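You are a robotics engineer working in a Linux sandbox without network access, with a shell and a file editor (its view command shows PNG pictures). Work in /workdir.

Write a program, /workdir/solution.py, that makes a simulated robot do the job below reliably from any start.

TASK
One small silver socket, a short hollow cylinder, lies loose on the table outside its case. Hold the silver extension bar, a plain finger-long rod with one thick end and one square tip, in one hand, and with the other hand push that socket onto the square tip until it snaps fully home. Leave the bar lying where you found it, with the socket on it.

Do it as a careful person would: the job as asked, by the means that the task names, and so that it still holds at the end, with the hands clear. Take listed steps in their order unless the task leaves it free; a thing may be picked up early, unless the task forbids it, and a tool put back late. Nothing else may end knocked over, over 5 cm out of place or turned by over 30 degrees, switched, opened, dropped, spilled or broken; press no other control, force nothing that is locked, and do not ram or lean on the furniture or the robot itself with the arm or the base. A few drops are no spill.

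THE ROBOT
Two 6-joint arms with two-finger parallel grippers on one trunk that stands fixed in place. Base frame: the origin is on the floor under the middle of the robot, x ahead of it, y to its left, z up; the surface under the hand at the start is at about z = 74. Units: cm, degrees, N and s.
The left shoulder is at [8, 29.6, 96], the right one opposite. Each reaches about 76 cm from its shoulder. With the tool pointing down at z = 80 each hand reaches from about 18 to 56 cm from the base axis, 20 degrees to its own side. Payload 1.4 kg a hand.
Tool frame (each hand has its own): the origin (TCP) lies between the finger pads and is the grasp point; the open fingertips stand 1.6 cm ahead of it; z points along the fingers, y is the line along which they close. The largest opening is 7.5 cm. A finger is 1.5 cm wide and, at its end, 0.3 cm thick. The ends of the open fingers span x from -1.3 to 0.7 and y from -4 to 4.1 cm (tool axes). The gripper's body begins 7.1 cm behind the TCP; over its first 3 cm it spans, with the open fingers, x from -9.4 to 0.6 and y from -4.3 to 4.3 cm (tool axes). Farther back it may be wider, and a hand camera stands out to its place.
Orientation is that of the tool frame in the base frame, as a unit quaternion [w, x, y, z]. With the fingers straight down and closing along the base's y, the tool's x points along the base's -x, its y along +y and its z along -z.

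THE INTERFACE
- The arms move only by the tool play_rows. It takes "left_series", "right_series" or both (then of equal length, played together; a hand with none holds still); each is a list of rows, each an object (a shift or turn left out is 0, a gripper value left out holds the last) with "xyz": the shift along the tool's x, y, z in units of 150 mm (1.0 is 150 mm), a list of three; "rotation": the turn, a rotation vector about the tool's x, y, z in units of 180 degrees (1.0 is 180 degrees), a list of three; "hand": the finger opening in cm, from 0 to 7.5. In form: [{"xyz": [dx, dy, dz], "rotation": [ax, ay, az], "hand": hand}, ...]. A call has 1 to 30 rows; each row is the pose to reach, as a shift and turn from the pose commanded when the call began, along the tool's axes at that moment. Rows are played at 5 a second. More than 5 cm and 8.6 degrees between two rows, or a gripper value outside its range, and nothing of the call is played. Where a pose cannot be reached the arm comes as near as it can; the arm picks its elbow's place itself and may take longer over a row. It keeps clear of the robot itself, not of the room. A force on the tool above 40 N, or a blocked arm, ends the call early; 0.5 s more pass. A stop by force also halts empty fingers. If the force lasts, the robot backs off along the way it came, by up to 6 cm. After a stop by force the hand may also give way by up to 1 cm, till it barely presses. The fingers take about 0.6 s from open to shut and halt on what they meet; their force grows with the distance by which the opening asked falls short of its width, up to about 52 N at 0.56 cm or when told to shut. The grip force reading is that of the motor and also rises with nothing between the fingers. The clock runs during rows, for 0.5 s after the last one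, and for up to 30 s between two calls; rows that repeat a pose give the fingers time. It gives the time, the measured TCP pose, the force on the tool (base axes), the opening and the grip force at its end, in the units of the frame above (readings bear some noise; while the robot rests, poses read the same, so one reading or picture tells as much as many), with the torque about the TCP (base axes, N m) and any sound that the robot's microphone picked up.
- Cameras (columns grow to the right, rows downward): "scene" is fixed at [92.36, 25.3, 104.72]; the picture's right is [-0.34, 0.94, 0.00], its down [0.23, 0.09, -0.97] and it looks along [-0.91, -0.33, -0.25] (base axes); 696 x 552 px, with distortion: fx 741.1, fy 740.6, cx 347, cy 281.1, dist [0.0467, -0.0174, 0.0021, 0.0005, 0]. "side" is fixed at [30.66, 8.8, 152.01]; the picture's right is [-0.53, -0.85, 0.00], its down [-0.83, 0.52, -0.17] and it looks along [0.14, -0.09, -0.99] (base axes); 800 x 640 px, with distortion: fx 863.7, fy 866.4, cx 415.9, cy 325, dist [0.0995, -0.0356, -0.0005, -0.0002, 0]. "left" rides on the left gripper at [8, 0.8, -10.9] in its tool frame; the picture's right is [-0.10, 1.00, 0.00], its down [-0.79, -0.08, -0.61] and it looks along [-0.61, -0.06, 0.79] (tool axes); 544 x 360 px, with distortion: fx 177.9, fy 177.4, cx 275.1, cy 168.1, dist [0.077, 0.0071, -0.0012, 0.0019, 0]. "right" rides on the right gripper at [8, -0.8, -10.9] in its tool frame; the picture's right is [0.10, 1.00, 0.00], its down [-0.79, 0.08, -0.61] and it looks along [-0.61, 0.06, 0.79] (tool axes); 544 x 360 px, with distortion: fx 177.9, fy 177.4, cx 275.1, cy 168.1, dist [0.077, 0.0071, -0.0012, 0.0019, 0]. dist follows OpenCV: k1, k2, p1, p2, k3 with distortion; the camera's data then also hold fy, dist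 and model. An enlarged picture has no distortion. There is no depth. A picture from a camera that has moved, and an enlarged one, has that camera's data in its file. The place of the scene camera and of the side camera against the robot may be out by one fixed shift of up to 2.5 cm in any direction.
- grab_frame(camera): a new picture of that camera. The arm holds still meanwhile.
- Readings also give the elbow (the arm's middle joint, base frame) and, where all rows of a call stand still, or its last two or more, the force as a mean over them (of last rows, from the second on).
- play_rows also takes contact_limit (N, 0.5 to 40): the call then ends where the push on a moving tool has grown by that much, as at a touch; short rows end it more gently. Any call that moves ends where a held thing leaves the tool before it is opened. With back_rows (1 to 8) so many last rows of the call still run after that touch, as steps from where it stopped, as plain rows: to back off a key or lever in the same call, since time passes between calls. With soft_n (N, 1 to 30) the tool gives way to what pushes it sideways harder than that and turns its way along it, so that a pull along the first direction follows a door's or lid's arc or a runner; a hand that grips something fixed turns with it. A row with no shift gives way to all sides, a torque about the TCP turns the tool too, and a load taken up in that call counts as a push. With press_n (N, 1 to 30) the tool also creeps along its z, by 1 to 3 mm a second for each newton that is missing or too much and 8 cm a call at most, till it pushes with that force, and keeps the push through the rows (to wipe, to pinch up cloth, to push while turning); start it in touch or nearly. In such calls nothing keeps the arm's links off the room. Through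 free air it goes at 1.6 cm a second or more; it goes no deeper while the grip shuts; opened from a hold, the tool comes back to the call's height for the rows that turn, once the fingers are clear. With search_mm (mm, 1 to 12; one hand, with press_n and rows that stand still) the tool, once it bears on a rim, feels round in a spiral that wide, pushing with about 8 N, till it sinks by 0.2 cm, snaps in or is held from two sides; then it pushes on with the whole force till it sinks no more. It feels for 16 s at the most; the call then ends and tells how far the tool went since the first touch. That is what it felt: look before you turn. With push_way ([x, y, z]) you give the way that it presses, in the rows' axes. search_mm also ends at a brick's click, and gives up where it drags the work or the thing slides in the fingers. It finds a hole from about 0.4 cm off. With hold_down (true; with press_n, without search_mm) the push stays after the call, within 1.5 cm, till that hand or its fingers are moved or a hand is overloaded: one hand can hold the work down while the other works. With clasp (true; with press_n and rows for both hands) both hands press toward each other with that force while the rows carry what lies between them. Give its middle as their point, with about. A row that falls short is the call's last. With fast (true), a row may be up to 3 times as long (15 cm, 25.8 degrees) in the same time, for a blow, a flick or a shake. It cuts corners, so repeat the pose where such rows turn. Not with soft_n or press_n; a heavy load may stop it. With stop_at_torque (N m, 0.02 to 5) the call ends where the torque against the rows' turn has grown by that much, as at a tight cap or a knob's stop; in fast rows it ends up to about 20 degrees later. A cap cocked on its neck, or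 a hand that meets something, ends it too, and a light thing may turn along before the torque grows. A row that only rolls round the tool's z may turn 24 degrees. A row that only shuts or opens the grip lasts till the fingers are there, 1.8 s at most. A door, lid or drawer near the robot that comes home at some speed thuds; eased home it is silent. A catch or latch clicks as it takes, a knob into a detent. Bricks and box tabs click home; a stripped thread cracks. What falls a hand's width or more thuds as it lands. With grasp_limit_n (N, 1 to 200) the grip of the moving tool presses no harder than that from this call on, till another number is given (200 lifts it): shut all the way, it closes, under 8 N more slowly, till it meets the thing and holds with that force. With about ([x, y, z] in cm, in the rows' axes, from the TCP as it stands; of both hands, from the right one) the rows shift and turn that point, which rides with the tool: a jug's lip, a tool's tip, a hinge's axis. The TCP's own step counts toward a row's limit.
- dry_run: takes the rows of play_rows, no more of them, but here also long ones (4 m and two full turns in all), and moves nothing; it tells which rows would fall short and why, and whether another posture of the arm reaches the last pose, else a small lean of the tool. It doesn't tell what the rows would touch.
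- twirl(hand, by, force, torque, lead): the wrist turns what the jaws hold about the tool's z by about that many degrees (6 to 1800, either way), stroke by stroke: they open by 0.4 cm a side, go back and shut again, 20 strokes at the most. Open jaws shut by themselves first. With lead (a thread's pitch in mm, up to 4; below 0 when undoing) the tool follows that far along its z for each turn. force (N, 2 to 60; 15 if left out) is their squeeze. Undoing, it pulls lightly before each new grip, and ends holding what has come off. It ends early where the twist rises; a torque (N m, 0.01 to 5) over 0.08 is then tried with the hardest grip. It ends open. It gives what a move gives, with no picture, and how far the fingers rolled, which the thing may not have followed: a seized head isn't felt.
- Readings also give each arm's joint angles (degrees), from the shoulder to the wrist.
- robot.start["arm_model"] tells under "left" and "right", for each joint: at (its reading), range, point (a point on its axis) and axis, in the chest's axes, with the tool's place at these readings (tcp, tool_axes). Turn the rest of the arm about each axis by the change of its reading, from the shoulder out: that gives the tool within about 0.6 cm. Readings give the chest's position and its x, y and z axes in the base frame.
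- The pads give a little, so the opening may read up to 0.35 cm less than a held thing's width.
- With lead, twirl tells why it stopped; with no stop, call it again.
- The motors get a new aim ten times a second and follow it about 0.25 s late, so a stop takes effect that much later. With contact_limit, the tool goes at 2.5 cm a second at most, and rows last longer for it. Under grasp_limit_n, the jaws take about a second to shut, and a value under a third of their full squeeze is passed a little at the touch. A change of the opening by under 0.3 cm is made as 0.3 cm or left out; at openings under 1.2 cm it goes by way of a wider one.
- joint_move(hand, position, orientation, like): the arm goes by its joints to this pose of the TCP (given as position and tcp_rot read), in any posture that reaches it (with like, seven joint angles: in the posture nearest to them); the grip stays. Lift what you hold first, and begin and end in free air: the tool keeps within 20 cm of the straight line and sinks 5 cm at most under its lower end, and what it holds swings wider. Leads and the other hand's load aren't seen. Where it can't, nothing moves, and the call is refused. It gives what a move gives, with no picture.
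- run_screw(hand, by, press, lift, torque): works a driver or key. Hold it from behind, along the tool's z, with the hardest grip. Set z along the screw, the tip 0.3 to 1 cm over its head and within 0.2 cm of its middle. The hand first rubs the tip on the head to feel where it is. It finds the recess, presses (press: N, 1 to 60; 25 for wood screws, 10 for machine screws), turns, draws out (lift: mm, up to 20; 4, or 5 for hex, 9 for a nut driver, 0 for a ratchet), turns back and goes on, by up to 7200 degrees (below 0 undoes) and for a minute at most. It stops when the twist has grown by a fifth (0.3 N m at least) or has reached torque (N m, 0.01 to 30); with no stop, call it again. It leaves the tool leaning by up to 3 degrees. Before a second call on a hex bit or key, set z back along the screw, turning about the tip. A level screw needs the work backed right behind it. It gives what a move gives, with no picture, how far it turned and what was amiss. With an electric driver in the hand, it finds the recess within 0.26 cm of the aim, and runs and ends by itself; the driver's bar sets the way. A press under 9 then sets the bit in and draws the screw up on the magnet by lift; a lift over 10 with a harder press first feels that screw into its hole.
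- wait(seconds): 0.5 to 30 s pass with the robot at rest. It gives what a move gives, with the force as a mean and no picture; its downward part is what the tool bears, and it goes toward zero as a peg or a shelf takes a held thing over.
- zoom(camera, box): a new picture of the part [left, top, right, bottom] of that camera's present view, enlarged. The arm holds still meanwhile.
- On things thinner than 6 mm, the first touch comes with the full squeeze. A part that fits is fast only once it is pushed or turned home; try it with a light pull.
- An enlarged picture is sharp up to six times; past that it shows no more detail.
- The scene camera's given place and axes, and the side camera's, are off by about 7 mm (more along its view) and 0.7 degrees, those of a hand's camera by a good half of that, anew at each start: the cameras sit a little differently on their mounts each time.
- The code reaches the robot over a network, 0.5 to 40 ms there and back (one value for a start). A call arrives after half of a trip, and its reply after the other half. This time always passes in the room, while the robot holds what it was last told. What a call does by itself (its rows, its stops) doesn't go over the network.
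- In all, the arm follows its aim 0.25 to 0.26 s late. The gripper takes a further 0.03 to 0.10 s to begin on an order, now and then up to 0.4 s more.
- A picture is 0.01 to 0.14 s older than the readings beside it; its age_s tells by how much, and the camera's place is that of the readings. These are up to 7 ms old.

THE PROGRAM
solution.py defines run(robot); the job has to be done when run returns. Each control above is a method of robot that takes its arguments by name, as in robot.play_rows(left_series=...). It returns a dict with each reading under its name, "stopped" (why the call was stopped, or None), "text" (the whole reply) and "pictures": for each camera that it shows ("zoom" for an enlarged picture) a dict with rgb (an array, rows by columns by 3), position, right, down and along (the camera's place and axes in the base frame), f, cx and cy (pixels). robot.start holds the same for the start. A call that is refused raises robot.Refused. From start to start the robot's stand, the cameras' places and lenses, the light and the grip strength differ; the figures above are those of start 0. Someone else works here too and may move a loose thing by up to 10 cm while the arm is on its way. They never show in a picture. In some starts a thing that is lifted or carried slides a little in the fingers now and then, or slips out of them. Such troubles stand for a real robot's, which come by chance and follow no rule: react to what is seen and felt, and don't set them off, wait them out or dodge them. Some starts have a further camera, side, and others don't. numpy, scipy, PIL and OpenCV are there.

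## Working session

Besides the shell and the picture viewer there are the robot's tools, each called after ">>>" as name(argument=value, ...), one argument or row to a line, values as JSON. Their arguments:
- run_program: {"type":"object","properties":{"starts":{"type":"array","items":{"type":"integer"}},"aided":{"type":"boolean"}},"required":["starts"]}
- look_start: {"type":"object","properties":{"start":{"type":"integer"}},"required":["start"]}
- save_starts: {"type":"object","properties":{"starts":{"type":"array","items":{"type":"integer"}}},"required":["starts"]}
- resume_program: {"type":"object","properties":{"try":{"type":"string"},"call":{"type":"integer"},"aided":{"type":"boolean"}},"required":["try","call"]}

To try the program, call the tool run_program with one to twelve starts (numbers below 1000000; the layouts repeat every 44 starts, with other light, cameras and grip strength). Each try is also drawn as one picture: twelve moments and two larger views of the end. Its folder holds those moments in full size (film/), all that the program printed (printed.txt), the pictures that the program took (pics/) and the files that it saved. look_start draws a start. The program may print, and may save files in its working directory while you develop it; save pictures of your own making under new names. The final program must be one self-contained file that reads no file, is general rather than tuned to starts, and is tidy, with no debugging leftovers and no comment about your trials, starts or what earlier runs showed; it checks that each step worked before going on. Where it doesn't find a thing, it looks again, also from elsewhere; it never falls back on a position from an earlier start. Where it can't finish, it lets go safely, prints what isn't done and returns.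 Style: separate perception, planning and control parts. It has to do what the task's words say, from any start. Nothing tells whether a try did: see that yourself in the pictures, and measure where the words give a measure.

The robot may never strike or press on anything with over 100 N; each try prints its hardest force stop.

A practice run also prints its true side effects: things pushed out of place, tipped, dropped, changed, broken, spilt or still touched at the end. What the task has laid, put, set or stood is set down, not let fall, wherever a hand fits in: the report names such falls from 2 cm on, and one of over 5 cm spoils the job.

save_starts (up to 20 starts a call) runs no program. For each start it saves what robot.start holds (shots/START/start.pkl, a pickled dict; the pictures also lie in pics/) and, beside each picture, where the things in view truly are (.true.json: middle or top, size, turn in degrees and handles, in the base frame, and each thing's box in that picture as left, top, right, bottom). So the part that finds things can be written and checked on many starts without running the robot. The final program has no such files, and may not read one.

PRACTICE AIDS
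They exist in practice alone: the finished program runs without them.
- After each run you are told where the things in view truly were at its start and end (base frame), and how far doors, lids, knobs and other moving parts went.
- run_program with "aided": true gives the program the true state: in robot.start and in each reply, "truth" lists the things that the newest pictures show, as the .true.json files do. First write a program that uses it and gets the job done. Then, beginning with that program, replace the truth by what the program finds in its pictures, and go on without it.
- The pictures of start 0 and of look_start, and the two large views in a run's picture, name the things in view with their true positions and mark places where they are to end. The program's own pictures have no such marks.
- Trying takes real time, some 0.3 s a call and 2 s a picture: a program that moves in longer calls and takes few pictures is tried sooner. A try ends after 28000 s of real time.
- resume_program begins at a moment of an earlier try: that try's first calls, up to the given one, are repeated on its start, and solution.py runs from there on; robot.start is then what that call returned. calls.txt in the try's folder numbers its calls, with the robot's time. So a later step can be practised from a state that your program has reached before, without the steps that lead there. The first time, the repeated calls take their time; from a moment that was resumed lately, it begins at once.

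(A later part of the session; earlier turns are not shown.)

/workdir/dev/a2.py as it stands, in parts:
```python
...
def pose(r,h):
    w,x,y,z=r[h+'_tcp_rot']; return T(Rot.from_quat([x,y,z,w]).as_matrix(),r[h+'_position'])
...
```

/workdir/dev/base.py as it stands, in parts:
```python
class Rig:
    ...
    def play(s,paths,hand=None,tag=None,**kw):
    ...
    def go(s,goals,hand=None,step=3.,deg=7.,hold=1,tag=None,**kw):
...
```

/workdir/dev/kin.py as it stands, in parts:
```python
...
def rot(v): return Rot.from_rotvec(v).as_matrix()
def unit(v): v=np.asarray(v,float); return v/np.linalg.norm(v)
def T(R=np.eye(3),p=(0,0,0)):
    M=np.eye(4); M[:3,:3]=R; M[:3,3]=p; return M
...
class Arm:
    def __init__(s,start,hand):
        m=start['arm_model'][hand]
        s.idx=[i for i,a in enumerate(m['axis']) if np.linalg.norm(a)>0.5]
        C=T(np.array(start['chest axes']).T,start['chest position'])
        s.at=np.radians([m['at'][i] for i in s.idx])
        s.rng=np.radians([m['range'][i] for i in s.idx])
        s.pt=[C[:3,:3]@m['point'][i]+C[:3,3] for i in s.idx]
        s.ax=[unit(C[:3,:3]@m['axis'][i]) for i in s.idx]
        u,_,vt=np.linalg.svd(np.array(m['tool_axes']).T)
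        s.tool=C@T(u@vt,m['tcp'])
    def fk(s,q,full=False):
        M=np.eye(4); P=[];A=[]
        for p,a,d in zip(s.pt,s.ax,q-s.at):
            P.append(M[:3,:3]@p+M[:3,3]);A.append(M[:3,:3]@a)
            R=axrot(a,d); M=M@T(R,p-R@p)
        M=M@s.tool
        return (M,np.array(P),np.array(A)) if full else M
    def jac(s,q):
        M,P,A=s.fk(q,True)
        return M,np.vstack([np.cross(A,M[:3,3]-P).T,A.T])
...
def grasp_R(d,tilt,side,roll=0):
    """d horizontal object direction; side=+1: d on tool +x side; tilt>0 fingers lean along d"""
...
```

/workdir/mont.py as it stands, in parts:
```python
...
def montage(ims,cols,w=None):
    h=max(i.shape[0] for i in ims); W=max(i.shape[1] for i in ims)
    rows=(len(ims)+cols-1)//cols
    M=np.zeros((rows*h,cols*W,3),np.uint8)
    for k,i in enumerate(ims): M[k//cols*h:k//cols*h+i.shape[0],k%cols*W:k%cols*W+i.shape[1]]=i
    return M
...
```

```bash
cd /workdir/dev && cat > fit.py <<'E'
import cv2
class View:
    def __init__(s,pic,pose=None):
        s.rgb=pic['rgb']; s.f,s.cx,s.cy=pic['f'],pic['cx'],pic['cy']
        R=np.c_[pic['right'],pic['down'],pic['along']]; u,_,vt=np.linalg.svd(R)
        s.pose=T(u@vt,pic['position']) if pose is None else pose
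        im=np.sqrt(cv2.GaussianBlur(s.rgb.astype(np.float32),(0,0),1.0)+10)*16
        gx=cv2.Sobel(im,-1,1,0,scale=1/8); gy=cv2.Sobel(im,-1,0,1,scale=1/8)
        xx,yy,xy=(gx*gx).mean(2),(gy*gy).mean(2),(gx*gy).mean(2)
        c,sn=xx-yy,2*xy; e=np.hypot(c,sn)+1e-9; m=np.sqrt(e); c/=e; sn/=e
        floor=max(0.8,3*np.percentile(m,30))
        w=m/(floor+0.6*m+0.9*cv2.GaussianBlur(m,(0,0),3))
        s.field=np.dstack([w*c,w*sn,w*(c*c-sn*sn),w*2*c*sn]).astype(np.float32); s.blur={}
    def edges(s,sig):
        if sig not in s.blur: s.blur[sig]=cv2.GaussianBlur(s.field,(0,0),sig)*np.float32(np.sqrt(1+sig*sig/4)) if sig else s.field
        return s.blur[sig]
    def pixel(s,P):
        return P[...,:2]/P[...,2:]*s.f+[s.cx,s.cy]
def ring(r,z,n=32):
    a=np.arange(n)*2*np.pi/n
    return np.c_[r*np.cos(a),r*np.sin(a),np.full(n,z)],np.c_[-np.sin(a),np.cos(a),0*a]
def line(a,b,n):
    a=np.array(a,float);b=np.array(b,float); t=(np.arange(n)[:,None]+.5)/n
    return a+(b-a)*t,np.tile(unit(b-a),(n,1))
def corners(half,z,k):
    a=(np.arange(k)+.5)*2*np.pi/k; r=half/np.cos(np.pi/k)
    return np.c_[r*np.cos(a),r*np.sin(a),np.full(k,z)]
def polygon(half,z,k,n):
    c=corners(half,z,k); return [line(c[i-1],c[i],n) for i in range(k)]
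class Part:
    def __init__(s,name,profile,rings,holes,tip=None):
        s.name=name; s.profile=np.array(profile,float); s.rings=rings; s.holes=holes; s.tip=tip
        s.length=tip[2] if tip else s.profile[-1,0]
    def inside(s,P,eps=0.012):
        z=P[...,2]; r=np.interp(z,s.profile[:,0],s.profile[:,1])
        m=(z>eps)&(z<s.profile[-1,0]-eps)&(np.hypot(P[...,0],P[...,1])<r-eps)
        if s.tip: m|=(z>s.tip[1])&(z<s.tip[2]-eps)&(np.abs(P[...,:2]).max(-1)<s.tip[0]-eps)
        return m
    def outline(s,eye,blockers=()):
        E=[]
        for i,(z,r,w) in enumerate(s.rings): E.append((*ring(r,z),w,0,f'ring{i}'))
        az=np.arctan2(eye[1],eye[0]); D=np.hypot(eye[0],eye[1])
        for i,((z0,r0),(z1,r1)) in enumerate(zip(s.profile[:-1],s.profile[1:])):
            c=(r0+(r1-r0)/(z1-z0)*(eye[2]-z0))/D
            if abs(c)<1:
                for sg in (1,-1):
                    a=az+sg*np.arccos(c); u=np.array([np.cos(a),np.sin(a),0])
                    E.append((*line(u*r0+[0,0,z0],u*r1+[0,0,z1],max(1,int((z1-z0)/0.2))),0.6,0,f'sil{i}'))
        for i,(z,half,k) in enumerate(s.holes): E+=[(*e,1.3,1,f'hole{i}') for e in polygon(half,z,k,24//k)]
        if s.tip:
            h,z0,z1=s.tip
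            E+=[(*e,1.3,1,'tipend') for e in polygon(h,z1,4,6)]+[(*e,0.7,1,'tipback') for e in polygon(h,z0,4,5)]
            E+=[(*line(a,b,5),1.,1,'tipside') for a,b in zip(corners(h,z0,4),corners(h,z1,4))]
        P=np.vstack([e[0] for e in E]); Tn=np.vstack([e[1] for e in E])
        w,sq,g=[np.concatenate([[e[k]]*len(e[0]) for e in E]) for k in (2,3,4)]
        ray=eye-P; ray/=np.linalg.norm(ray,axis=1)[:,None]
        Q=P[:,None]+ray[:,None]*np.r_[0.06,0.1,np.arange(0.2,3,0.12),np.arange(3,12,0.25)][:,None]
        hid=s.inside(Q).any(1)
        for b in blockers: hid|=b(Q).any(1)
        w=w*np.linalg.norm(np.cross(Tn,ray),axis=1)**0.5
        k=~hid
        return P[k],Tn[k],w[k],sq[k].astype(bool),g[k]
def make_bar(R=.85,r=.62,zg=1.1,z1=1.5,z2=1.95,z3=6.25,z4=6.4,h=.475,hh=.485,R0=.84):
    return Part('bar',[(0,R),(z1,R),(z2,r),(z3,r),(z4,r-.12)],[(0,R0,1.),(zg,R,.7)],[(0,hh,4)],(h,z4,7.5))
def make_sock(R=.8,R2=.8,zg=1.4,hx=.51,hh=.485,R0=.79):
    return Part('socket',[(0,R),(zg,R),(2.5,R2)],[(0,R0,1.),(zg,R,.7),(2.5,R2,1.)],[(0,hx,6),(2.5,hh,4)])
def response(view,sig,P,Tn):
    """P,Tn in camera frame (...,3)"""
    uv=view.pixel(P).astype(np.float32)
    t=Tn[...,:2]-P[...,:2]/P[...,2:]*Tn[...,2:]
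    n2=(t*t).sum(-1)+1e-12; c=(t[...,1]**2-t[...,0]**2)/n2; s=-2*t[...,0]*t[...,1]/n2
    F=cv2.remap(view.edges(sig),uv[...,0],uv[...,1],cv2.INTER_LINEAR)
    return 0.6*(F[...,0]*c+F[...,1]*s)+0.4*(F[...,2]*(c*c-s*s)+F[...,3]*2*c*s)
def vary(X,pivot,D):
    """poses varied by D=(shift in view axes, tilt about part x,y, roll); returns R (untwisted), p"""
    R=X[:3,:3]@Rot.from_rotvec(np.c_[D[:,3:5],0*D[:,0]]).as_matrix()
    c=X[:3,:3]@pivot+X[:3,3]; z=unit(c); x=unit(np.cross([0,1,0],z))
    p=c+D[:,:3]@np.array([x,np.cross(z,x),z])-R@pivot
    return R,p
def place(R,p,roll,P,Tn,sq):
    a=roll[:,None]*sq; c,s=np.cos(a),np.sin(a)
    tw=lambda V:np.stack([c*V[:,0]-s*V[:,1],s*V[:,0]+c*V[:,1],np.broadcast_to(V[:,2],c.shape)],-1)
    Rt=R.transpose(0,2,1)
    return tw(P)@Rt+p[:,None],tw(Tn)@Rt
RNG=np.random.default_rng(0)
def fit(view,part,X,spread,pivot=None,blockers=None,sigs=(6,4,4,2.5,2.5,1.5,1.5,.8,.8,0,0,0),n=400):
    """X: part pose in camera frame"""
    pivot=np.array([0,0,part.length/2 if pivot is None else pivot])
    C=np.diag(np.array(spread,float)**2); 
    for it,sig in enumerate(sigs):
        eye=np.linalg.inv(X)[:3,3]
        P,Tn,w,sq,_=part.outline(eye,blockers(X) if blockers else ())
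        if len(P)<5: return X,0.
        D=RNG.multivariate_normal(np.zeros(6),C,n); D[0]=0
        R,p=vary(X,pivot,D)
        sc=response(view,sig,*place(R,p,D[:,5],P,Tn,sq))@w/w.sum()
        top=np.argsort(-sc)[:n//10]; k=np.log(len(top)+.5)-np.log(np.arange(1,len(top)+1)); k/=k.sum()
        m=k@D[top]; E=D[top]-0.5*m
        C=0.25*C+0.75*(E.T*k)@E
        R,p=vary(X,pivot,m[None]); X=T(R[0]@rot([0,0,m[5]]),p[0])
    return X,score(view,part,X,blockers)
def score(view,part,X,blockers=None,sig=0):
    P,Tn,w,sq,_=part.outline(np.linalg.inv(X)[:3,3],blockers(X) if blockers else ())
    return float((response(view,sig,(P@X[:3,:3].T+X[:3,3])[None],(Tn@X[:3,:3].T)[None])@w)[0]/w.sum())
def draw(view,part,X,im=None,k=2,blockers=None,col=(0,255,0)):
    if im is None: im=cv2.resize(view.rgb[:,:,::-1],None,fx=k,fy=k,interpolation=cv2.INTER_CUBIC)
    P,Tn,w,sq,_=part.outline(np.linalg.inv(X)[:3,3],blockers(X) if blockers else ())
    for u in view.pixel(P@X[:3,:3].T+X[:3,3]):
        cv2.circle(im,tuple(int(v) for v in ((u+.5)*k-.5)*16),16,col,-1,cv2.LINE_AA,4)
    return im
def axis_pose(p,d,roll=0):
    d=unit(d); x=unit(np.cross([0,0,1],d)); return T(np.c_[x,np.cross(d,x),d]@rot([0,0,roll]),p)
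def load(f):
    import json
    j=json.load(open(f.replace('.png','.json'))); j={k:(np.array(v) if isinstance(v,list) else v) for k,v in j.items()}
    j['rgb']=cv2.imread(f)[:,:,::-1].copy(); return j
def crop(im,view,part,X,k=2,pad=25):
    u=view.pixel(np.array([[0,0,0],[0,0,part.length]])@X[:3,:3].T+X[:3,3]); r=view.f/X[2,3]*1+pad
    a=np.maximum((u.min(0)-r)*k,0).astype(int); b=((u.max(0)+r)*k).astype(int)
    return im[a[1]:b[1],a[0]:b[0]]
E
cat > a3.py <<'E'
exec(open('kin.py').read()); exec(open('fit.py').read())
import sys,time; sys.path.append('..'); from mont import montage
bar=make_bar(); sock=make_sock()
W={'bar':axis_pose([48,4.95,74.85],[0,-1,-.035]),'socket':axis_pose([43.45,-5,74.8],[1,0,0])}
out=[];res=[]
for f,parts in [('004_start0/pics/001',(bar,sock)),('004_start0/pics/002',(bar,sock)),('006_start0/pics/020',(bar,sock)),('006_start0/pics/027',(sock,)),('006_start0/pics/018',(bar,)),('006_start0/pics/026',(sock,))]:
    v=View(load(f'../runs/{f}_zoom.png'))
    for part in parts:
        t=time.time(); best=[]
        X0=np.linalg.inv(v.pose)@W[part.name]
        for k in range(12):
            X=X0@T(rot([0,0,np.pi/12*k]))
            P,Tn,w,sq,_=part.outline(np.linalg.inv(X)[:3,3])
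            D=np.zeros((41*41,6)); D[:,:2]=np.mgrid[-20:21,-20:21].reshape(2,-1).T*0.09
            R,p=vary(X,np.array([0,0,part.length/2]),D); sc=response(v,4,*place(R,p,D[:,5],P,Tn,sq))@w
            i=sc.argmax(); best.append(fit(v,part,T(R[i],p[i]),[.05,.05,.5,.04,.04,.1],sigs=(4,2.5,2.5,1.5,1.5,.8,.8,0,0,0)))
        best.sort(key=lambda b:-b[1]); X=best[0][0]; Wd=v.pose@X
        print(f,part.name,np.round([b[1] for b in best[:6]],2),Wd[:3,3].round(2),Wd[:3,2].round(3),np.degrees(np.arctan2(Wd[2,0],Wd[2,1])).round(1),round(time.time()-t,1))
        c=crop(draw(v,part,X),v,part,X); s=min(1,600/c.shape[1],420/c.shape[0]); out.append(cv2.resize(c,None,fx=s,fy=s,interpolation=cv2.INTER_AREA)); res.append((f,part.name,X))
cv2.imwrite('/tmp/a.png',montage(out,3)); pickle.dump(res,open('a3.pkl','wb'))
E
python3 a3.py
```

```text
004_start0/pics/001 bar [0.45 0.45 0.45 0.45 0.45 0.45] [45.62  4.14 74.96] [ 0.056 -0.998  0.01 ] 73.4 1.8
004_start0/pics/001 socket [0.62 0.62 0.62 0.62 0.62 0.62] [43.08 -5.02 76.2 ] [ 1.     0.022 -0.005] -1.0 1.1
004_start0/pics/002 bar [0.37 0.36 0.36 0.36 0.33 0.33] [48.45  5.79 74.97] [-0.043 -0.996  0.083] 120.5 1.7
004_start0/pics/002 socket [0.45 0.45 0.44 0.44 0.44 0.43] [43.8  -4.32 75.36] [ 1.     0.022 -0.016] 89.6 1.1
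006_start0/pics/020 bar [0.49 0.49 0.49 0.49 0.49 0.49] [46.22  4.46 75.38] [ 0.044 -0.999 -0.007] 73.5 1.7
006_start0/pics/020 socket [0.62 0.62 0.62 0.62 0.62 0.62] [42.53 -5.35 75.88] [ 1.     0.007 -0.015] 90.0 1.0
006_start0/pics/027 socket [0.58 0.58 0.58 0.58 0.58 0.58] [42.84 -5.14 76.06] [ 1.     0.006 -0.012] 178.7 1.1
006_start0/pics/018 bar [0.62 0.62 0.62 0.62 0.62 0.62] [48.21  5.08 74.64] [-0.022 -0.999 -0.035] 163.9 1.6
006_start0/pics/026 socket [0.52 0.52 0.52 0.52 0.51 0.51] [43.54 -4.17 75.68] [ 1.    -0.017  0.018] 155.3 1.1
```

View /tmp/a.png

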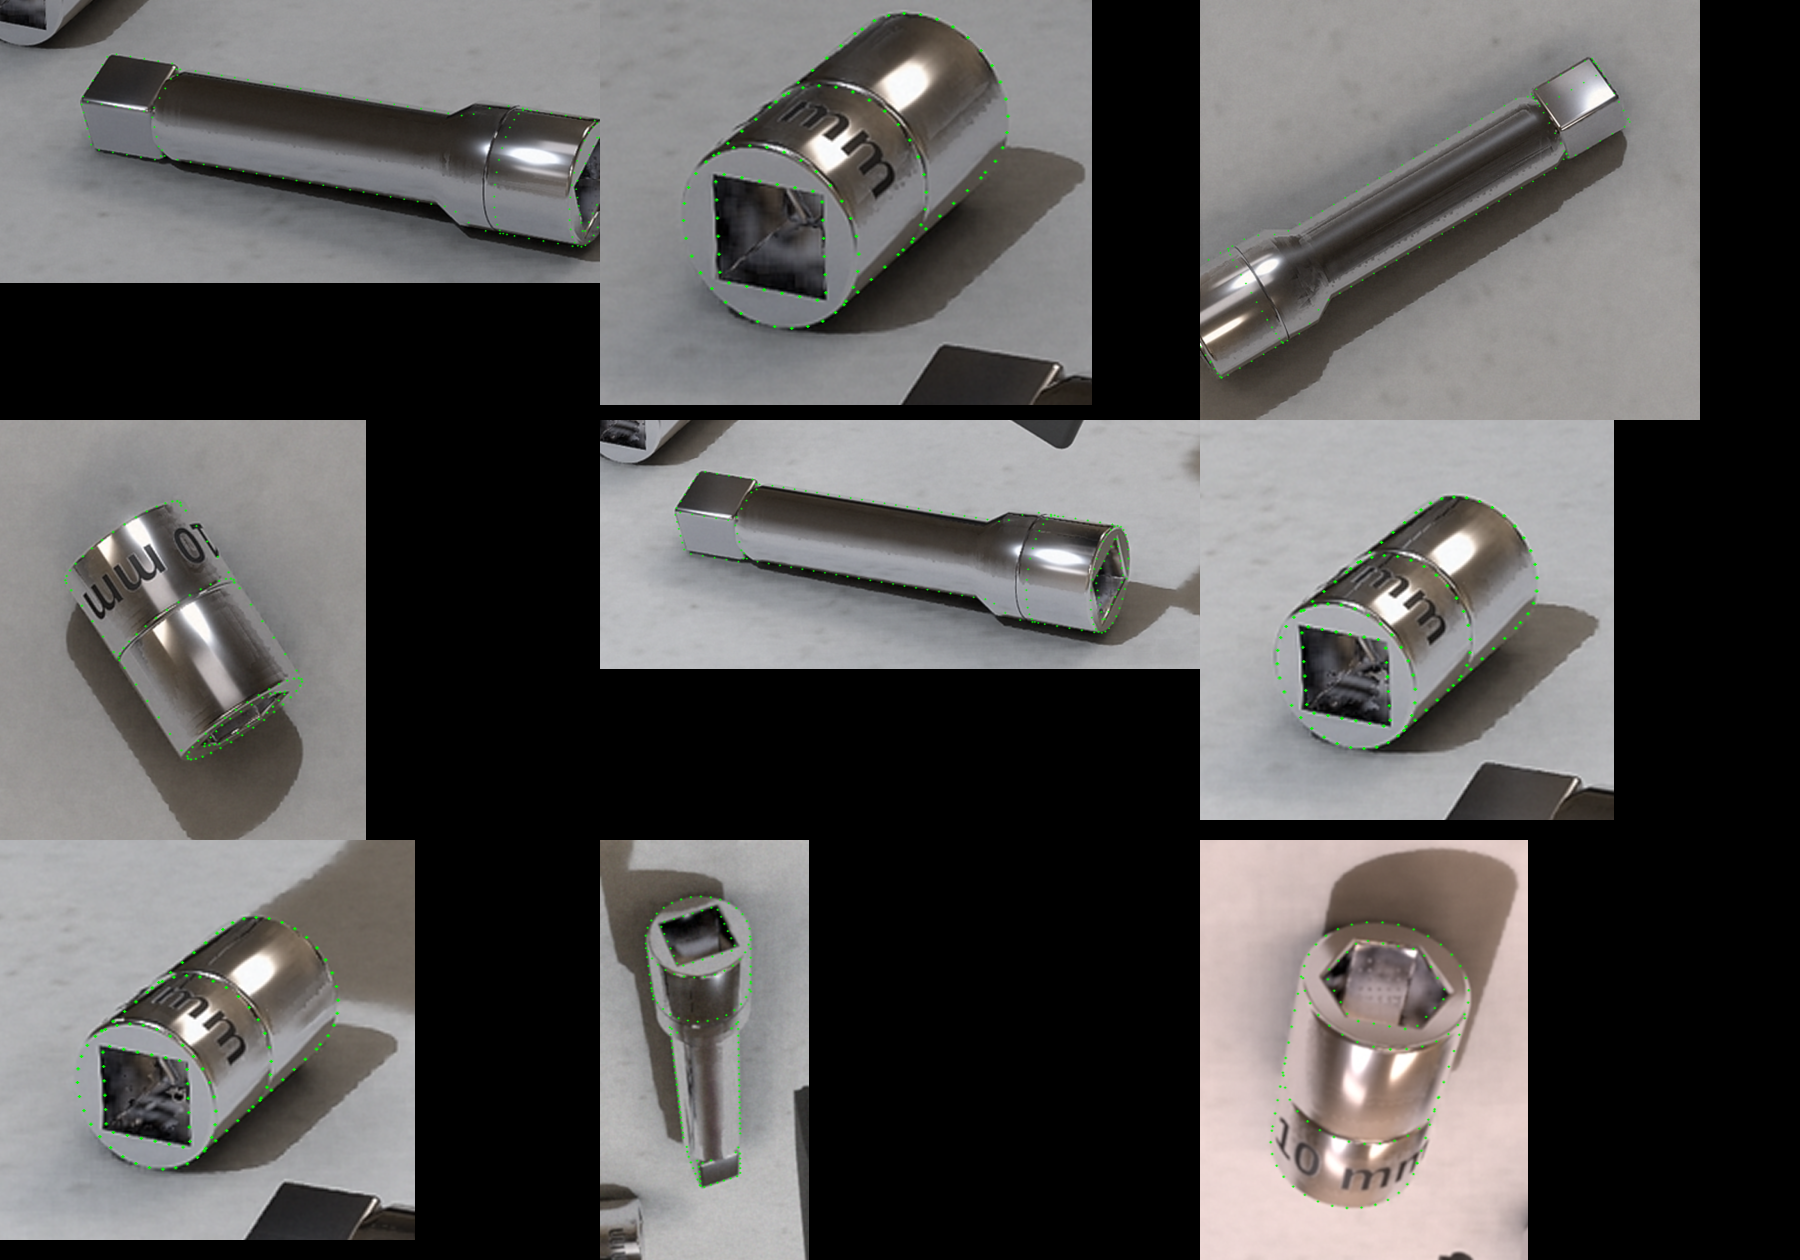

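```bash
cd /workdir/dev && python3 - <<'E'
s=open('fit.py').read()
s=s.replace("""def make_sock(R=.8,R2=.8,zg=1.4,hx=.51,hh=.485,R0=.79):
    return Part('socket',[(0,R),(zg,R),(2.5,R2)],[(0,R0,1.),(zg,R,.7),(2.5,R2,1.)],[(0,hx,6),(2.5,hh,4)])""",
"""def make_sock(R=.79,R2=.8,zg=1.4,hx=.51,hh=.495,R0=.78,Rg=.79,R3=.79):
    return Part('socket',[(0,R),(zg-.05,R),(zg+.05,R2),(2.5,R2)],[(0,R0,1.),(zg,Rg,.7),(2.5,R3,1.)],[(0,hx,6),(2.5,hh,4)])""")
s=s.replace("zg=1.1,z1=1.5,z2=1.95,z3=6.25,z4=6.4,h=.475,hh=.485,R0=.84","zg=1.25,z1=1.62,z2=2.05,z3=6.25,z4=6.4,h=.475,hh=.495,R0=.84")
s=s.replace("            if abs(c)<1:","            if abs(c)<1 and z1-z0>0.12:")
s=s.replace("P[:,None]+ray[:,None]*np.r_[0.06","P[:,None]+ray[:,None]*np.r_[0.06").replace("eps=0.012","eps=0.025")
open('fit.py','w').write(s)
E
cat > a4.py <<'E'
exec(open('kin.py').read()); exec(open('fit.py').read())
import inspect,sys
res=pickle.load(open(sys.argv[1],'rb'))
for name,mk in (('bar',make_bar),('socket',make_sock)):
    par={k:v.default for k,v in inspect.signature(mk).parameters.items()}
    items=[[View(load(f'../runs/{f}_zoom.png')),X] for f,n,X in res if n==name]
    for it in range(5):
        part=mk(**par)
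        for i in items:
            c=[fit(i[0],part,i[1],[.01,.01,.01*i[1][2,3],.015,.015,.02],sigs=(1.5,.8,.8,.8,0,0,0,0)) for _ in range(2)]
            i[1],sc=max(c,key=lambda c:c[1])
        for k in par:
            st=(0.02 if k[0]=='z' else 0.006)*(1 if it<2 else .5)
            vals=par[k]+st*np.arange(-5,6)
            sc=[sum(score(v,mk(**{**par,k:x}),X,sig=.8) for v,X in items) for x in vals]
            par[k]=round(float(vals[np.argmax(np.convolve(np.pad(sc,1,'edge'),[1,2,1],'valid'))]),3)
        print(name,par,np.round([score(v,mk(**par),X) for v,X in items],2))
    for v,X in items: W=v.pose@X; print(W[:3,3].round(2),W[:3,2].round(3))
E
python3 a4.py a3.pkl
```

```text
bar {'R': 0.838, 'r': 0.608, 'zg': 1.27, 'z1': 1.68, 'z2': 2.15, 'z3': 6.35, 'z4': 6.46, 'h': 0.469, 'hh': 0.501, 'R0': 0.828} [0.53 0.41 0.58 0.61]
bar {'R': 0.832, 'r': 0.602, 'zg': 1.27, 'z1': 1.74, 'z2': 2.13, 'z3': 6.35, 'z4': 6.46, 'h': 0.469, 'hh': 0.495, 'R0': 0.822} [0.57 0.43 0.62 0.61]
bar {'R': 0.823, 'r': 0.596, 'zg': 1.27, 'z1': 1.76, 'z2': 2.13, 'z3': 6.36, 'z4': 6.46, 'h': 0.469, 'hh': 0.495, 'R0': 0.816} [0.57 0.45 0.64 0.61]
bar {'R': 0.82, 'r': 0.593, 'zg': 1.27, 'z1': 1.81, 'z2': 2.15, 'z3': 6.36, 'z4': 6.46, 'h': 0.469, 'hh': 0.492, 'R0': 0.81} [0.58 0.46 0.65 0.6 ]
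bar {'R': 0.817, 'r': 0.593, 'zg': 1.27, 'z1': 1.85, 'z2': 2.15, 'z3': 6.36, 'z4': 6.46, 'h': 0.469, 'hh': 0.489, 'R0': 0.807} [0.58 0.46 0.65 0.6 ]
[46.18  4.41 75.32] [ 0.034 -0.999 -0.006]
[48.49  5.76 74.84] [-0.047 -0.993  0.109]
[46.79  4.7  75.73] [ 0.015 -1.    -0.024]
[48.21  5.17 74.71] [-0.022 -0.999 -0.036]
socket {'R': 0.82, 'R2': 0.83, 'zg': 1.34, 'hx': 0.528, 'hh': 0.489, 'R0': 0.774, 'Rg': 0.76, 'R3': 0.79} [0.7  0.47 0.7  0.65 0.56]
socket {'R': 0.82, 'R2': 0.83, 'zg': 1.36, 'hx': 0.534, 'hh': 0.489, 'R0': 0.774, 'Rg': 0.73, 'R3': 0.79} [0.7  0.5  0.71 0.65 0.57]
socket {'R': 0.82, 'R2': 0.827, 'zg': 1.31, 'hx': 0.54, 'hh': 0.489, 'R0': 0.774, 'Rg': 0.715, 'R3': 0.79} [0.7  0.52 0.71 0.66 0.58]
socket {'R': 0.82, 'R2': 0.827, 'zg': 1.29, 'hx': 0.54, 'hh': 0.486, 'R0': 0.774, 'Rg': 0.7, 'R3': 0.79} [0.7  0.52 0.71 0.65 0.58]
socket {'R': 0.82, 'R2': 0.824, 'zg': 1.29, 'hx': 0.54, 'hh': 0.486, 'R0': 0.774, 'Rg': 0.685, 'R3': 0.79} [0.71 0.52 0.71 0.65 0.58]
[43.07 -5.03 76.21] [ 1.     0.017 -0.016]
[43.79 -4.28 75.43] [ 1.     0.005 -0.02 ]
[42.83 -5.16 76.08] [ 1.     0.012 -0.019]
[43.07 -5.   76.22] [ 1.     0.006 -0.015]
[43.5  -4.19 75.72] [ 1.    -0.008  0.012]
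```

```bash
cd /workdir/dev && python3 - <<'E'
s=open('fit.py').read()
s=s.replace("R=.85,r=.62,zg=1.25,z1=1.62,z2=2.05,z3=6.25,z4=6.4,h=.475,hh=.495,R0=.84","R=.825,r=.6,zg=1.27,z1=1.75,z2=2.15,z3=6.33,z4=6.45,h=.47,hh=.488,R0=.81")
s=s.replace("R=.79,R2=.8,zg=1.4,hx=.51,hh=.495,R0=.78,Rg=.79,R3=.79","R=.8,R2=.81,zg=1.38,hx=.53,hh=.486,R0=.775,Rg=.78,R3=.79")
open('fit.py','w').write(s)
E
cat > a5.py <<'E'
exec(open('kin.py').read()); exec(open('fit.py').read())
np.set_printoptions(precision=3,suppress=True,linewidth=200)
for s in range(0,48,12):
  st=pickle.load(open(f'../shots/{s}/start.pkl','rb'))
  for h in ('left','right'):
    w,x,y,z=st[h+'_tcp_rot']; H=T(Rot.from_quat([x,y,z,w]).as_matrix(),st[h+'_position'])
    C=np.linalg.inv(H)@View(st['pictures'][h]).pose; print(h,C[:3].T.ravel())
st=pickle.load(open(f'../shots/0/start.pkl','rb'));h='left'
w,x,y,z=st[h+'_tcp_rot']; H=T(Rot.from_quat([x,y,z,w]).as_matrix(),st[h+'_position']);C=np.linalg.inv(H)@View(st['pictures'][h]).pose
phis=np.radians(np.arange(31,48,0.25)); ts=np.arange(-.5,.5,0.0005)
E={}
for n,w in (('008',7.5),('010',4),('012',1.6)):
    v=View(load(f'../runs/006_start0/pics/{n}_zoom.png'))
    D=np.stack([-np.sin(phis)[:,None]+0*ts,0*phis[:,None]+ts,np.cos(phis)[:,None]+0*ts],-1)@C[:3,:3]
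    uv=v.pixel(D).astype(np.float32); g=cv2.remap(v.rgb.mean(2).astype(np.float32),uv[...,0],uv[...,1],cv2.INTER_LINEAR,borderValue=255)
    for i,row in enumerate(g):
        d=np.diff((row<115).astype(int)); a=np.where(d==1)[0]; b=np.where(d==-1)[0]
        E[w,i]=[(ts[x],ts[y]) for x,y in zip(a,b) if y-x>25]
for i in range(0,len(phis),2):
    L=[(w,E[w,i][0],E[w,i][-1]) for w in (7.5,4,1.6) if len(E[w,i])==2]
    if len(L)<2: continue
    out=[]
    for k in (0,1):
        W=[l[0] for l in L]; S=[l[2][1-k]-l[1][k] for l in L]; M=np.mean([l[2][1-k]+l[1][k] for l in L])/2
        a,b=np.polyfit(W,S,1); rho=1/a
        out+=[C[0,3]-rho*np.sin(phis[i]),C[2,3]+rho*np.cos(phis[i]),b*rho/2,C[1,3]+M*rho]
    print(round(np.degrees(phis[i]),2),len(L),'outer x z t yc',np.array(out[:4]),'inner',np.array(out[4:]))
E
python3 a5.py
```

```text
left [ -0.097   0.995   0.001  -0.787  -0.076  -0.612  -0.609  -0.06    0.791   7.956   0.806 -10.987]
right [  0.098   0.995  -0.002  -0.788   0.077  -0.611  -0.608   0.061   0.791   7.998  -0.882 -10.973]
left [ -0.096   0.995   0.001  -0.787  -0.075  -0.613  -0.61   -0.06    0.79    7.984   0.768 -10.951]
right [  0.099   0.995   0.     -0.786   0.079  -0.613  -0.61    0.061   0.79    8.074  -0.824 -10.983]
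left [ -0.097   0.995  -0.002  -0.787  -0.078  -0.612  -0.609  -0.058   0.791   8.078   0.878 -10.959]
right [  0.098   0.995  -0.001  -0.787   0.076  -0.613  -0.61    0.061   0.79    7.902  -0.784 -10.969]
left [ -0.098   0.995  -0.001  -0.787  -0.078  -0.612  -0.61   -0.059   0.79    7.977   0.732 -10.945]
right [  0.096   0.995  -0.     -0.786   0.076  -0.613  -0.61    0.059   0.79    8.116  -0.786 -10.954]
31.0 3 outer x z t yc [ 0.825  0.882  0.364 -0.048] inner [ 0.617  1.227  0.    -0.041]
31.5 3 outer x z t yc [ 0.853  0.604  0.393 -0.042] inner [ 0.464  1.238  0.003 -0.04 ]
32.0 3 outer x z t yc [ 0.834  0.41   0.443 -0.049] inner [ 0.321  1.231  0.003 -0.041]
33.0 2 outer x z t yc [-2.432  5.009  2.478 -0.842] inner [-3.191  6.178  0.814 -0.028]
35.5 2 outer x z t yc [ 0.048  0.1    1.183 -0.236] inner [-1.497  2.266  0.23  -0.028]
36.5 3 outer x z t yc [ 0.859 -1.395  0.752 -0.047] inner [-0.71   0.724  0.006 -0.038]
37.0 3 outer x z t yc [ 0.839 -1.542  0.808 -0.047] inner [-0.79   0.62   0.004 -0.037]
37.5 3 outer x z t yc [ 0.542 -1.325  0.962 -0.08 ] inner [-0.88   0.528  0.006 -0.038]
38.0 3 outer x z t yc [ 0.19  -1.048  1.143 -0.122] inner [-0.97   0.437  0.006 -0.037]
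38.5 3 outer x z t yc [-0.182 -0.756  1.336 -0.166] inner [-1.047  0.332  0.004 -0.037]
39.0 3 outer x z t yc [-0.585 -0.44   1.542 -0.214] inner [-1.144  0.251  0.006 -0.039]
39.5 3 outer x z t yc [-1.008 -0.113  1.765 -0.265] inner [-1.23   0.157  0.008 -0.038]
40.0 3 outer x z t yc [-1.486  0.265  2.01  -0.32 ] inner [-1.327  0.076  0.012 -0.039]
40.5 3 outer x z t yc [-1.982  0.649  2.27  -0.38 ] inner [-1.401 -0.032  0.007 -0.037]
41.0 3 outer x z t yc [-2.518  1.062  2.544 -0.443] inner [-1.473 -0.14   0.009 -0.037]
41.5 3 outer x z t yc [-3.136  1.55   2.865 -0.515] inner [-1.591 -0.197  0.017 -0.041]
42.0 3 outer x z t yc [-3.794  2.062  3.203 -0.595] inner [-1.661 -0.306  0.019 -0.041]
42.5 3 outer x z t yc [-4.523  2.632  3.581 -0.68 ] inner [-1.743 -0.402  0.023 -0.039]
43.0 3 outer x z t yc [-5.352  3.284  4.007 -0.78 ] inner [-1.834 -0.489  0.032 -0.041]
43.5 3 outer x z t yc [-6.275  4.009  4.486 -0.888] inner [-1.903 -0.598  0.032 -0.039]
44.0 3 outer x z t yc [-7.262  4.771  5.002 -1.001] inner [-1.993 -0.685  0.039 -0.039]
44.5 3 outer x z t yc [-14.624  11.99    8.952  -1.471] inner [-5.157  2.357  0.442 -0.585]
45.0 3 outer x z t yc [-29.     25.969  16.732  -2.343] inner [-5.729  2.698  0.505 -0.67 ]
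```

```bash
cd /workdir/dev && cat > ctl.py <<'E'
HANDS=('left','right')
def inv(M): return T(M[:3,:3].T,-M[:3,:3].T@M[:3,3])
def rvec(R): return Rot.from_matrix(R).as_rotvec()
def at(M,p): return np.asarray(p,float)@M[:3,:3].T+M[:3,3]
def up(G,h): return T(G[:3,:3],G[:3,3]+[0,0,h])
class Fingers:
    length=0.
    def __init__(s,width): s.w=width/2
    def outline(s,eye,blockers=()):
        E=[]
        for sg in (1,-1):
            E+=[line([.57,sg*(s.w+.36),1.3],[.57,sg*(s.w+.83),-1.1],14),line([-.7,sg*s.w,1.4],[-2.25,sg*s.w,-.3],12),
                line([.3,sg*s.w,1.6],[-.45,sg*s.w,1.6],4),line([.52,sg*(s.w+.08),1.55],[.52,sg*(s.w+.22),1.55],3)]
        P=np.vstack([e[0] for e in E]); n=len(P)
        return P,np.vstack([e[1] for e in E]),np.ones(n),np.zeros(n,bool),np.zeros(n)
    def inside(s,P,m=0.04):
        x,y,z=P[...,0],np.abs(P[...,1]),P[...,2]; back=1.6-z
        thick=.3+.195*back+.25*np.maximum(back-2.8,0)
        return (back>-m)&(x<.57+m)&(x>-.52-.91*back-m)&(y>s.w-m)&(y<s.w+thick+m)
class Robo(Rig):
    def __init__(s,robot,start=None):
        start=start or robot.start
        s.robot=robot; s.last=robot.start; s.log=[]
        s.arm={h:Arm(start,h) for h in HANDS}
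        s.lens={h:{k:v for k,v in start['pictures'][h].items()} for h in HANDS}
        s.cmd={h:s.pose(h) for h in HANDS}
        s.mount={h:inv(s.pose(h))@View(start['pictures'][h]).pose for h in HANDS} if start is robot.start else None
        s.db={h:np.radians([[.2,.8,.3,.4,.4,.4]]*2)*[[-1],[1]] for h in HANDS}
    def joints(s,h):
        A=s.arm[h]; q=s.q(h); M,J=A.jac(q); G=s.pose(h)
        e=np.r_[G[:3,3]-M[:3,3],rvec(G[:3,:3]@M[:3,:3].T),np.zeros(6)]; W=1/np.r_[[.012]*3,[.0008]*3,[.0006]*6]
        return q+np.linalg.lstsq(np.vstack([J,np.eye(6)])*W[:,None],e*W,rcond=None)[0]
    def now(s,h): return s.arm[h].fk(s.joints(h))
    def step(s,h,G,poi,lever):
        A=s.arm[h]; q=s.joints(h); M,J=A.jac(q); p=at(M,poi)
        e=np.r_[at(G,poi)-p,rvec(G[:3,:3]@M[:3,:3].T)]
        J[:3]+=np.cross(J[3:].T,p-M[:3,3]).T
        W=np.r_[1,1,1,[lever]*3]
        dq=np.linalg.lstsq(np.vstack([J*W[:,None],.05*np.eye(6)]),np.r_[e*W,np.zeros(6)],rcond=None)[0]
        if abs(dq[1])<np.radians(.6):
            k=[0,2,3,4,5]; dq[1]=0
            dq[k]=np.linalg.lstsq(np.vstack([J[:,k]*W[:,None],.05*np.eye(5)]),np.r_[e*W,np.zeros(5)],rcond=None)[0]
        return q,dq,np.linalg.norm(e[:3]),np.degrees(np.linalg.norm(e[3:]))
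    def settle(s,goals,poi=None,tol=.04,deg=1.,tries=8,lever=2.,verbose=False):
        hist=[]
        for it in range(tries+1):
            aim={};plan={};errs=[]
            for h,G in goals.items():
                q,dq,ep,er=s.step(h,G,np.zeros(3) if poi is None else poi[h],lever); errs+=[round(ep,3),round(er,2)]
                if ep<tol and er<deg: continue
                move=np.abs(dq)>np.radians([.025,.025,.03,.05,.06,.12])
                qc=q+np.where(move,dq+s.db[h][(dq>0).astype(int),np.arange(6)],s.db[h].mean(0))
                aim[h]=s.arm[h].fk(qc); plan[h]=(q,dq,qc,move)
            hist.append(errs)
            if not aim or it==tries: break
            s.go(aim,hold=1,step=1.5,tag='settle')
            for h,(q,dq,qc,move) in plan.items():
                q2=s.joints(h)
                for j in np.where(move)[0]:
                    k=int(dq[j]>0); moved=(q2[j]-q[j])*np.sign(dq[j])>np.radians(.06)
                    new=qc[j]-q2[j] if moved else s.db[h][k,j]+np.sign(dq[j])*np.radians(.15)
                    s.db[h][k,j]+=0.5*(new-s.db[h][k,j])
        if verbose: print('settle',hist)
        return not aim
    def reach(s,goals,hand=None,**kw):
        r=s.go(goals,hand=hand,hold=1)
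        return s.settle(goals,**kw)
    def look(s,h,pts,margin=1.,most=6.):
        """zoom on points given in the tool frame"""
        L=s.lens[h]; P=at(inv(s.mount[h]),pts)
        K=np.array([[L['f'],0,L['cx']],[0,L['fy'],L['cy']],[0,0,1]])
        uv=cv2.projectPoints(P,np.zeros(3),np.zeros(3),K,np.asarray(L['dist'],float))[0][:,0]
        m=(margin*L['f']/P[:,2])[:,None]; lo=(uv-m).min(0); hi=(uv+m).max(0)
        size=np.array(L['rgb'].shape[1::-1],float); half=size/2*np.clip(((hi-lo)/size).max(),1/most,1)
        c=np.clip((lo+hi)/2,half,size-half)
        r=s.robot.zoom(camera=h,box=[float(v) for v in np.r_[c-half,c+half]])
        v=View(r['pictures']['zoom'],s.mount[h].copy()); v.truth=r.get('truth'); return v
    def grip(s,h,w,rows=4,**kw):
        return s.play({h:[s.cmd[h]]*rows},hand={h:w},**kw)
def scan(view,part,X,radius,blockers=None,sig=4,pivot=None):
    P,Tn,w,sq,_=part.outline(np.linalg.inv(X)[:3,3],blockers(X) if blockers else ())
    st=sig*X[2,3]/view.f; n=int(radius/st)+1
    D=np.zeros(((2*n+1)**2,6)); D[:,:2]=np.mgrid[-n:n+1,-n:n+1].reshape(2,-1).T*st
    R,p=vary(X,np.array([0,0,part.length/2 if pivot is None else pivot]),D); sc=response(view,sig,*place(R,p,D[:,5],P,Tn,sq))@w/w.sum()
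    i=sc.argmax(); return T(R[i],p[i]),sc[i]
def locate(view,part,X,radius,depth,tilt,rolls=(0,),blockers=None,pivot=None,keep=3):
    C=[scan(view,part,X@T(rot([0,0,r])),radius,blockers,pivot=pivot) for r in rolls]; C.sort(key=lambda c:-c[1])
    C=(C*keep)[:keep]
    F=[fit(view,part,c[0],[.05,.05,depth,tilt,tilt,.08],pivot,blockers,sigs=(4,4,2.5,2.5,1.5,1.5,.8,.8,0,0,0)) for c in C]
    return max(F,key=lambda f:f[1])
NPIC=[0]
def show(name,v,items):
    im=None
    for part,X,b in items: im=draw(v,part,X,im,blockers=b)
    NPIC[0]+=1; cv2.imwrite(f'o{NPIC[0]:02d}_{name}.png',im)
def calibrate(R,h):
    F=Fingers(R.last[h+'_width']); v=R.look(h,[[0,F.w,1.6],[0,-F.w,1.6],[0,0,-1.5]],1.3)
    X0=inv(R.mount[h]); best=[]
    for dz in (-.5,0,.5):
        X=X0.copy(); X[:3,3]+=dz*unit(X[:3,3]); X,_=scan(v,F,X,.9)
        best.append(fit(v,F,X,[.05,.05,.25,0,0,0],sigs=(4,2.5,2.5,1.5,.8,.8,0,0)))
    X,sc=max(best,key=lambda b:b[1]); print(h,'calib',(inv(X)[:3,3]-R.mount[h][:3,3]).round(2),round(sc,2)); R.mount[h]=inv(X); show('cal',v,[(F,X,None)])
def finger_block(F,cam):
    """cam: camera pose in the tool frame of the fingers"""
    return lambda X:[lambda Q,M=cam@X:F.inside(at(M,Q))]
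def hold_pose(part,tilt,clear=.12):
    t=np.radians(tilt); d=np.array([-np.cos(t),0,np.sin(t)]); dn=np.array([np.sin(t),0,np.cos(t)])
    return T(np.c_[np.cross([0,1,0],d),[0,1,0],d],np.array([.55,0,1.57])-dn*(part.profile[0,1]-clear)-d*.55)
def grasp_for(W,part,tilt):
    d=W[:3,2]; y=unit(np.cross([0,0,-1],-d)); 
    return T(np.c_[np.cross(y,d),y,d],W[:3,3])@inv(hold_pose(part,tilt))
def pick(R,h,part,W,tilt):
    sym=np.pi/2 if part.name=='bar' else np.pi/3
    R.go({h:up(grasp_for(W,part,tilt),9)},hand={h:7.5},hold=2); calibrate(R,h)
    for k,(z,w) in enumerate(((3.5,4.),(1.2,3.4),(.3,3.),(0,3.))):
        G=up(grasp_for(W,part,tilt),z)
        R.reach({h:G},hand={h:w},tol=.06 if k>1 else .15,deg=1.5,verbose=True)
        H=R.now(h); X=inv(H)@W
        v=R.look(h,at(X,[[0,0,0],[0,0,part.length]]),2.4 if k==0 else 1.5); b=finger_block(Fingers(R.last[h+'_width']),v.pose)
        Xc,sc=locate(v,part,inv(v.pose)@X,*((1.6,.5,.05,np.arange(6)*sym/6) if k==0 else (.4,.15,.02,(0,))),blockers=b)
        W=H@v.pose@Xc; show(part.name,v,[(part,Xc,b)])
        print(part.name,z,round(sc,2),W[:3,3].round(2),W[:3,2].round(3),np.degrees(np.arctan2(W[2,0],W[2,1])).round(1))
    X=inv(H)@W; print('before',(inv(hold_pose(part,tilt))@X).round(3)[:3].T.tolist())
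    R.grip(h,0,6); print('width',R.last[h+'_width'],R.last[h+'_gripper_force'])
    R.go({h:up(R.cmd[h],4)},step=1.5,hold=2)
    v=R.look(h,at(X,[[0,0,0],[0,0,part.length]]),1.5); b=finger_block(Fingers(R.last[h+'_width']),v.pose)
    Xc,sc=locate(v,part,inv(v.pose)@X,.4,.15,.04,np.arange(-2,3)*.15,blockers=b); show(part.name+'held',v,[(part,Xc,b)])
    X=v.pose@Xc; print('after',round(sc,2),(inv(hold_pose(part,tilt))@X).round(3)[:3].T.tolist())
    return X,W
E
cat > e3.py <<'E'
def run(robot):
    R=Robo(robot); bar=make_bar(); sock=make_sock()
    tr={t['name']:t for t in robot.start['truth']}
    Wb=axis_pose(np.array(tr['extension bar']['centre'])+[0,3.75,.13],[0,-1,-.035]); Ws=axis_pose(np.array(tr['10 mm socket']['centre'])-[1.25,0,0],[1,0,0])
    R.go({'right':T(R.cmd['right'][:3,:3],[30,-24,95]),'left':T(R.cmd['left'][:3,:3],[35,20,95])})
    Xb,Wb=pick(R,'left',bar,Wb,32)
    R.go({'left':T(R.cmd['left'][:3,:3],[38,20,84])})
    Xs,Ws=pick(R,'right',sock,Ws,32)
    R.go({'right':T(R.cmd['right'][:3,:3],[36,-12,84])})
    M=np.array([34,-2,83.])
    GL=T(grasp_R((0,-1,0),32,-1,50)); GR=T(grasp_R((0,1,0),32,-1,30))
    for gap in (8,3.5):
        GL[:3,3]=M-GL[:3,:3]@at(Xb,[0,0,7.5]); GR[:3,3]=M-[0,gap,0]-GR[:3,:3]@at(Xs,[0,0,2.5])
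        R.reach({'left':GL,'right':GR},verbose=True)
    for h,X,p in (('left',Xb,bar),('right',Xs,sock)):
        R.look(h,at(X,[[0,0,0],[0,0,p.length+6]]),1.2)
    robot.grab_frame(camera='scene')
    r=robot.zoom(camera='left',box=[240,130,300,220]); print(r['pictures']['zoom']['rgb'].shape,r['pictures']['zoom']['f'])
    pickle.dump(dict(mount=R.mount,cmd=R.cmd,db=R.db,Xb=Xb,Xs=Xs,Wb=Wb,log=R.log),open('state.pkl','wb'))
E
cat kin.py base.py fit.py ctl.py e3.py > ../solution.py
```

```text
(no output)
```

>>> run_program(
  starts=[0],
  aided=true,
)

```text
start 0: the program ran to its end; ended at 78 s after 82 calls; force stops 0; side effects: extension bar was pushed out of place; extension bar is still touched; socket is still touched; picture: runs/007_start0/film.png
truly, at the start (base frame, cm): extension bar middle [48.0, 1.2, 74.7], turned 0.0 degrees; 10 mm socket middle [44.7, -5.0, 74.8], turned -90.0 degrees; 2.1 mm hex key middle [54.8, -19.6, 74.4], turned -170.0 degrees; multimeter dial middle [58.6, 31.0, 77.9], turned to -60.0 degrees (shut -60.0, open 60.0); 2.2 mm hex key middle [56.6, -17.0, 75.7], turned -74.0 degrees; 3 mm hex key middle [56.7, -15.9, 75.7], turned -74.0 degrees; 2.5 mm hex key middle [56.7, -16.5, 75.7], turned -74.0 degrees; 2 mm hex key middle [56.7, -17.2, 75.7], turned -74.0 degrees; 1.5 mm hex key middle [56.8, -17.6, 75.7], turned -74.0 degrees; 1.3 mm hex key middle [56.8, -17.9, 75.7], turned -74.0 degrees; 4 mm hex key middle [55.8, -19.0, 74.2], turned 8.0 degrees; hex key holder middle [58.0, -15.3, 74.9], turned -74.0 degrees; 4.5 mm hex key middle [57.7, -16.6, 75.2], turned -74.0 degrees; 5 mm hex key middle [57.8, -15.9, 75.2], turned -74.0 degrees; 3.5 mm hex key middle [57.8, -17.8, 75.2], turned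 -74.0 degrees; 6 mm hex key middle [57.8, -15.0, 75.2], turned -74.0 degrees
truly, at the end (base frame, cm): extension bar middle [33.4, 2.3, 83.6], turned 1.0 degrees; 10 mm socket middle [34.4, -7.2, 83.0], turned 0.0 degrees; 2.1 mm hex key middle [54.8, -19.6, 74.4], turned -170.0 degrees; 3 mm hex key middle [56.7, -15.9, 75.7], turned -74.0 degrees; 2.5 mm hex key middle [56.7, -16.5, 75.7], turned -74.0 degrees; 2.2 mm hex key middle [56.6, -17.0, 75.7], turned -74.0 degrees; 2 mm hex key middle [56.7, -17.2, 75.7], turned -74.0 degrees; 1.5 mm hex key middle [56.8, -17.6, 75.7], turned -74.0 degrees; 1.3 mm hex key middle [56.8, -17.9, 75.7], turned -74.0 degrees; hex key holder middle [58.0, -15.3, 74.9], turned -74.0 degrees; 6 mm hex key middle [57.8, -15.0, 75.2], turned -74.0 degrees; 5 mm hex key middle [57.8, -15.9, 75.2], turned -74.0 degrees; 4.5 mm hex key middle [57.7, -16.6, 75.2], turned -74.0 degrees; 4 mm hex key middle [55.8, -19.0, 74.2], turned 8.0 degrees; 3.5 mm hex key middle [57.8, -17.8, 75.2], turned -74.0 degrees; wall switch toggle middle [47.3, -36.4, 75.6], turned to -26.0 degrees (shut -26.0, open 26.0)
truly, parts that move: multimeter dial turns from -60 (shut) to 60 (open) degrees: -60 at the start, -60 to -60 on the way, -60 at the end; wall switch toggle turns from -26 (shut) to 26 (open) degrees: -26 at the start, -26 to -26 on the way, -26 at the end
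, np.float64(0.36)]]
socket 3.5 0.55 [43.44 -3.93 75.35] [ 1.    -0.009  0.022] 32.2
settle [[np.float64(0.778), np.float64(0.71)], [np.float64(0.202), np.float64(0.52)], [np.float64(0.155), np.float64(0.76)], [np.float64(0.129), np.float64(0.68)]]
socket 1.2 0.53 [43.29 -3.89 75.3 ] [ 1.    -0.01   0.022] 32.5
settle [[np.float64(0.476), np.float64(0.42)], [np.float64(0.103), np.float64(0.4)], [np.float64(0.092), np.float64(0.37)], [np.float64(0.058), np.float64(0.29)]]
socket 0.3 0.54 [43.28 -3.95 75.26] [ 0.999 -0.016  0.028] 34.0
settle [[np.float64(0.297), np.float64(0.34)], [np.float64(0.081), np.float64(0.61)], [np.float64(0.182), np.float64(0.4)], [np.float64(0.096), np.float64(0.37)], [np.float64(0.081), np.float64(0.51)], [np.float64(0.17), np.float64(0.53)], [np.float64(0.059), np.float64(0.51)]]
socket 0 0.57 [43.31 -3.91 75.21] [ 0.999 -0.018  0.042] 31.7
before [[-0.52, 0.854, -0.002], [-0.854, -0.52, -0.008], [-0.008, -0.003, 1.0], [0.094, -0.01, 0.021]]
width 1.54 52.2
after 0.67 [[-0.509, 0.861, -0.01], [-0.861, -0.509, 0.015], [0.008, 0.016, 1.0], [0.004, -0.016, 0.014]]
settle [[np.float64(0.245), np.float64(0.92), np.float64(0.062), np.float64(0.51)], [np.float64(0.255), np.float64(0.96), np.float64(0.067), np.float64(0.79)], [np.float64(0.29), np.float64(1.02), np.float64(0.266), np.float64(0.36)], [np.float64(0.592), np.float64(1.31), np.float64(0.155), np.float64(0.89)], [np.float64(0.172), np.float64(0.3), np.float64(0.233), np.float64(0.31)], [np.float64(0.265), np.float64(0.22), np.float64(0.143), np.float64(0.44)], [np.float64(0.123), np.float64(0.42), np.float64(0.161), np.float64(0.37)], [np.float64(0.22), np.float64(0.48), np.float64(0.089), np.float64(0.1)], [np.float64(0.14), np.float64(0.82), np.float64(0.166), np.float64(0.21)]]
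settle [[np.float64(0.415), np.float64(0.52), np.float64(0.385), np.float64(0.62)], [np.float64(0.229), np.float64(0.3), np.float64(0.168), np.float64(0.19)], [np.float64(0.23), np.float64(0.85), np.float64(0.082), np.float64(0.22)], [np.float64(0.465), np.float64(0.97), np.float64(0.128), np.float64(0.26)], [np.float64(0.46), np.float64(0.52), np.float64(0.051), np.float64(0.15)], [np.float64(0.09), np.float64(0.45), np.float64(0.192), np.float64(0.19)], [np.float64(0.095), np.float64(0.34), np.float64(0.273), np.float64(0.12)], [np.float64(0.152), np.float64(0.49), np.float64(0.036), np.float64(0.03)], [np.float64(0.091), np.float64(0.84), np.float64(0.05), np.float64(0.04)]]
(358, 544, 3) 709.6
```

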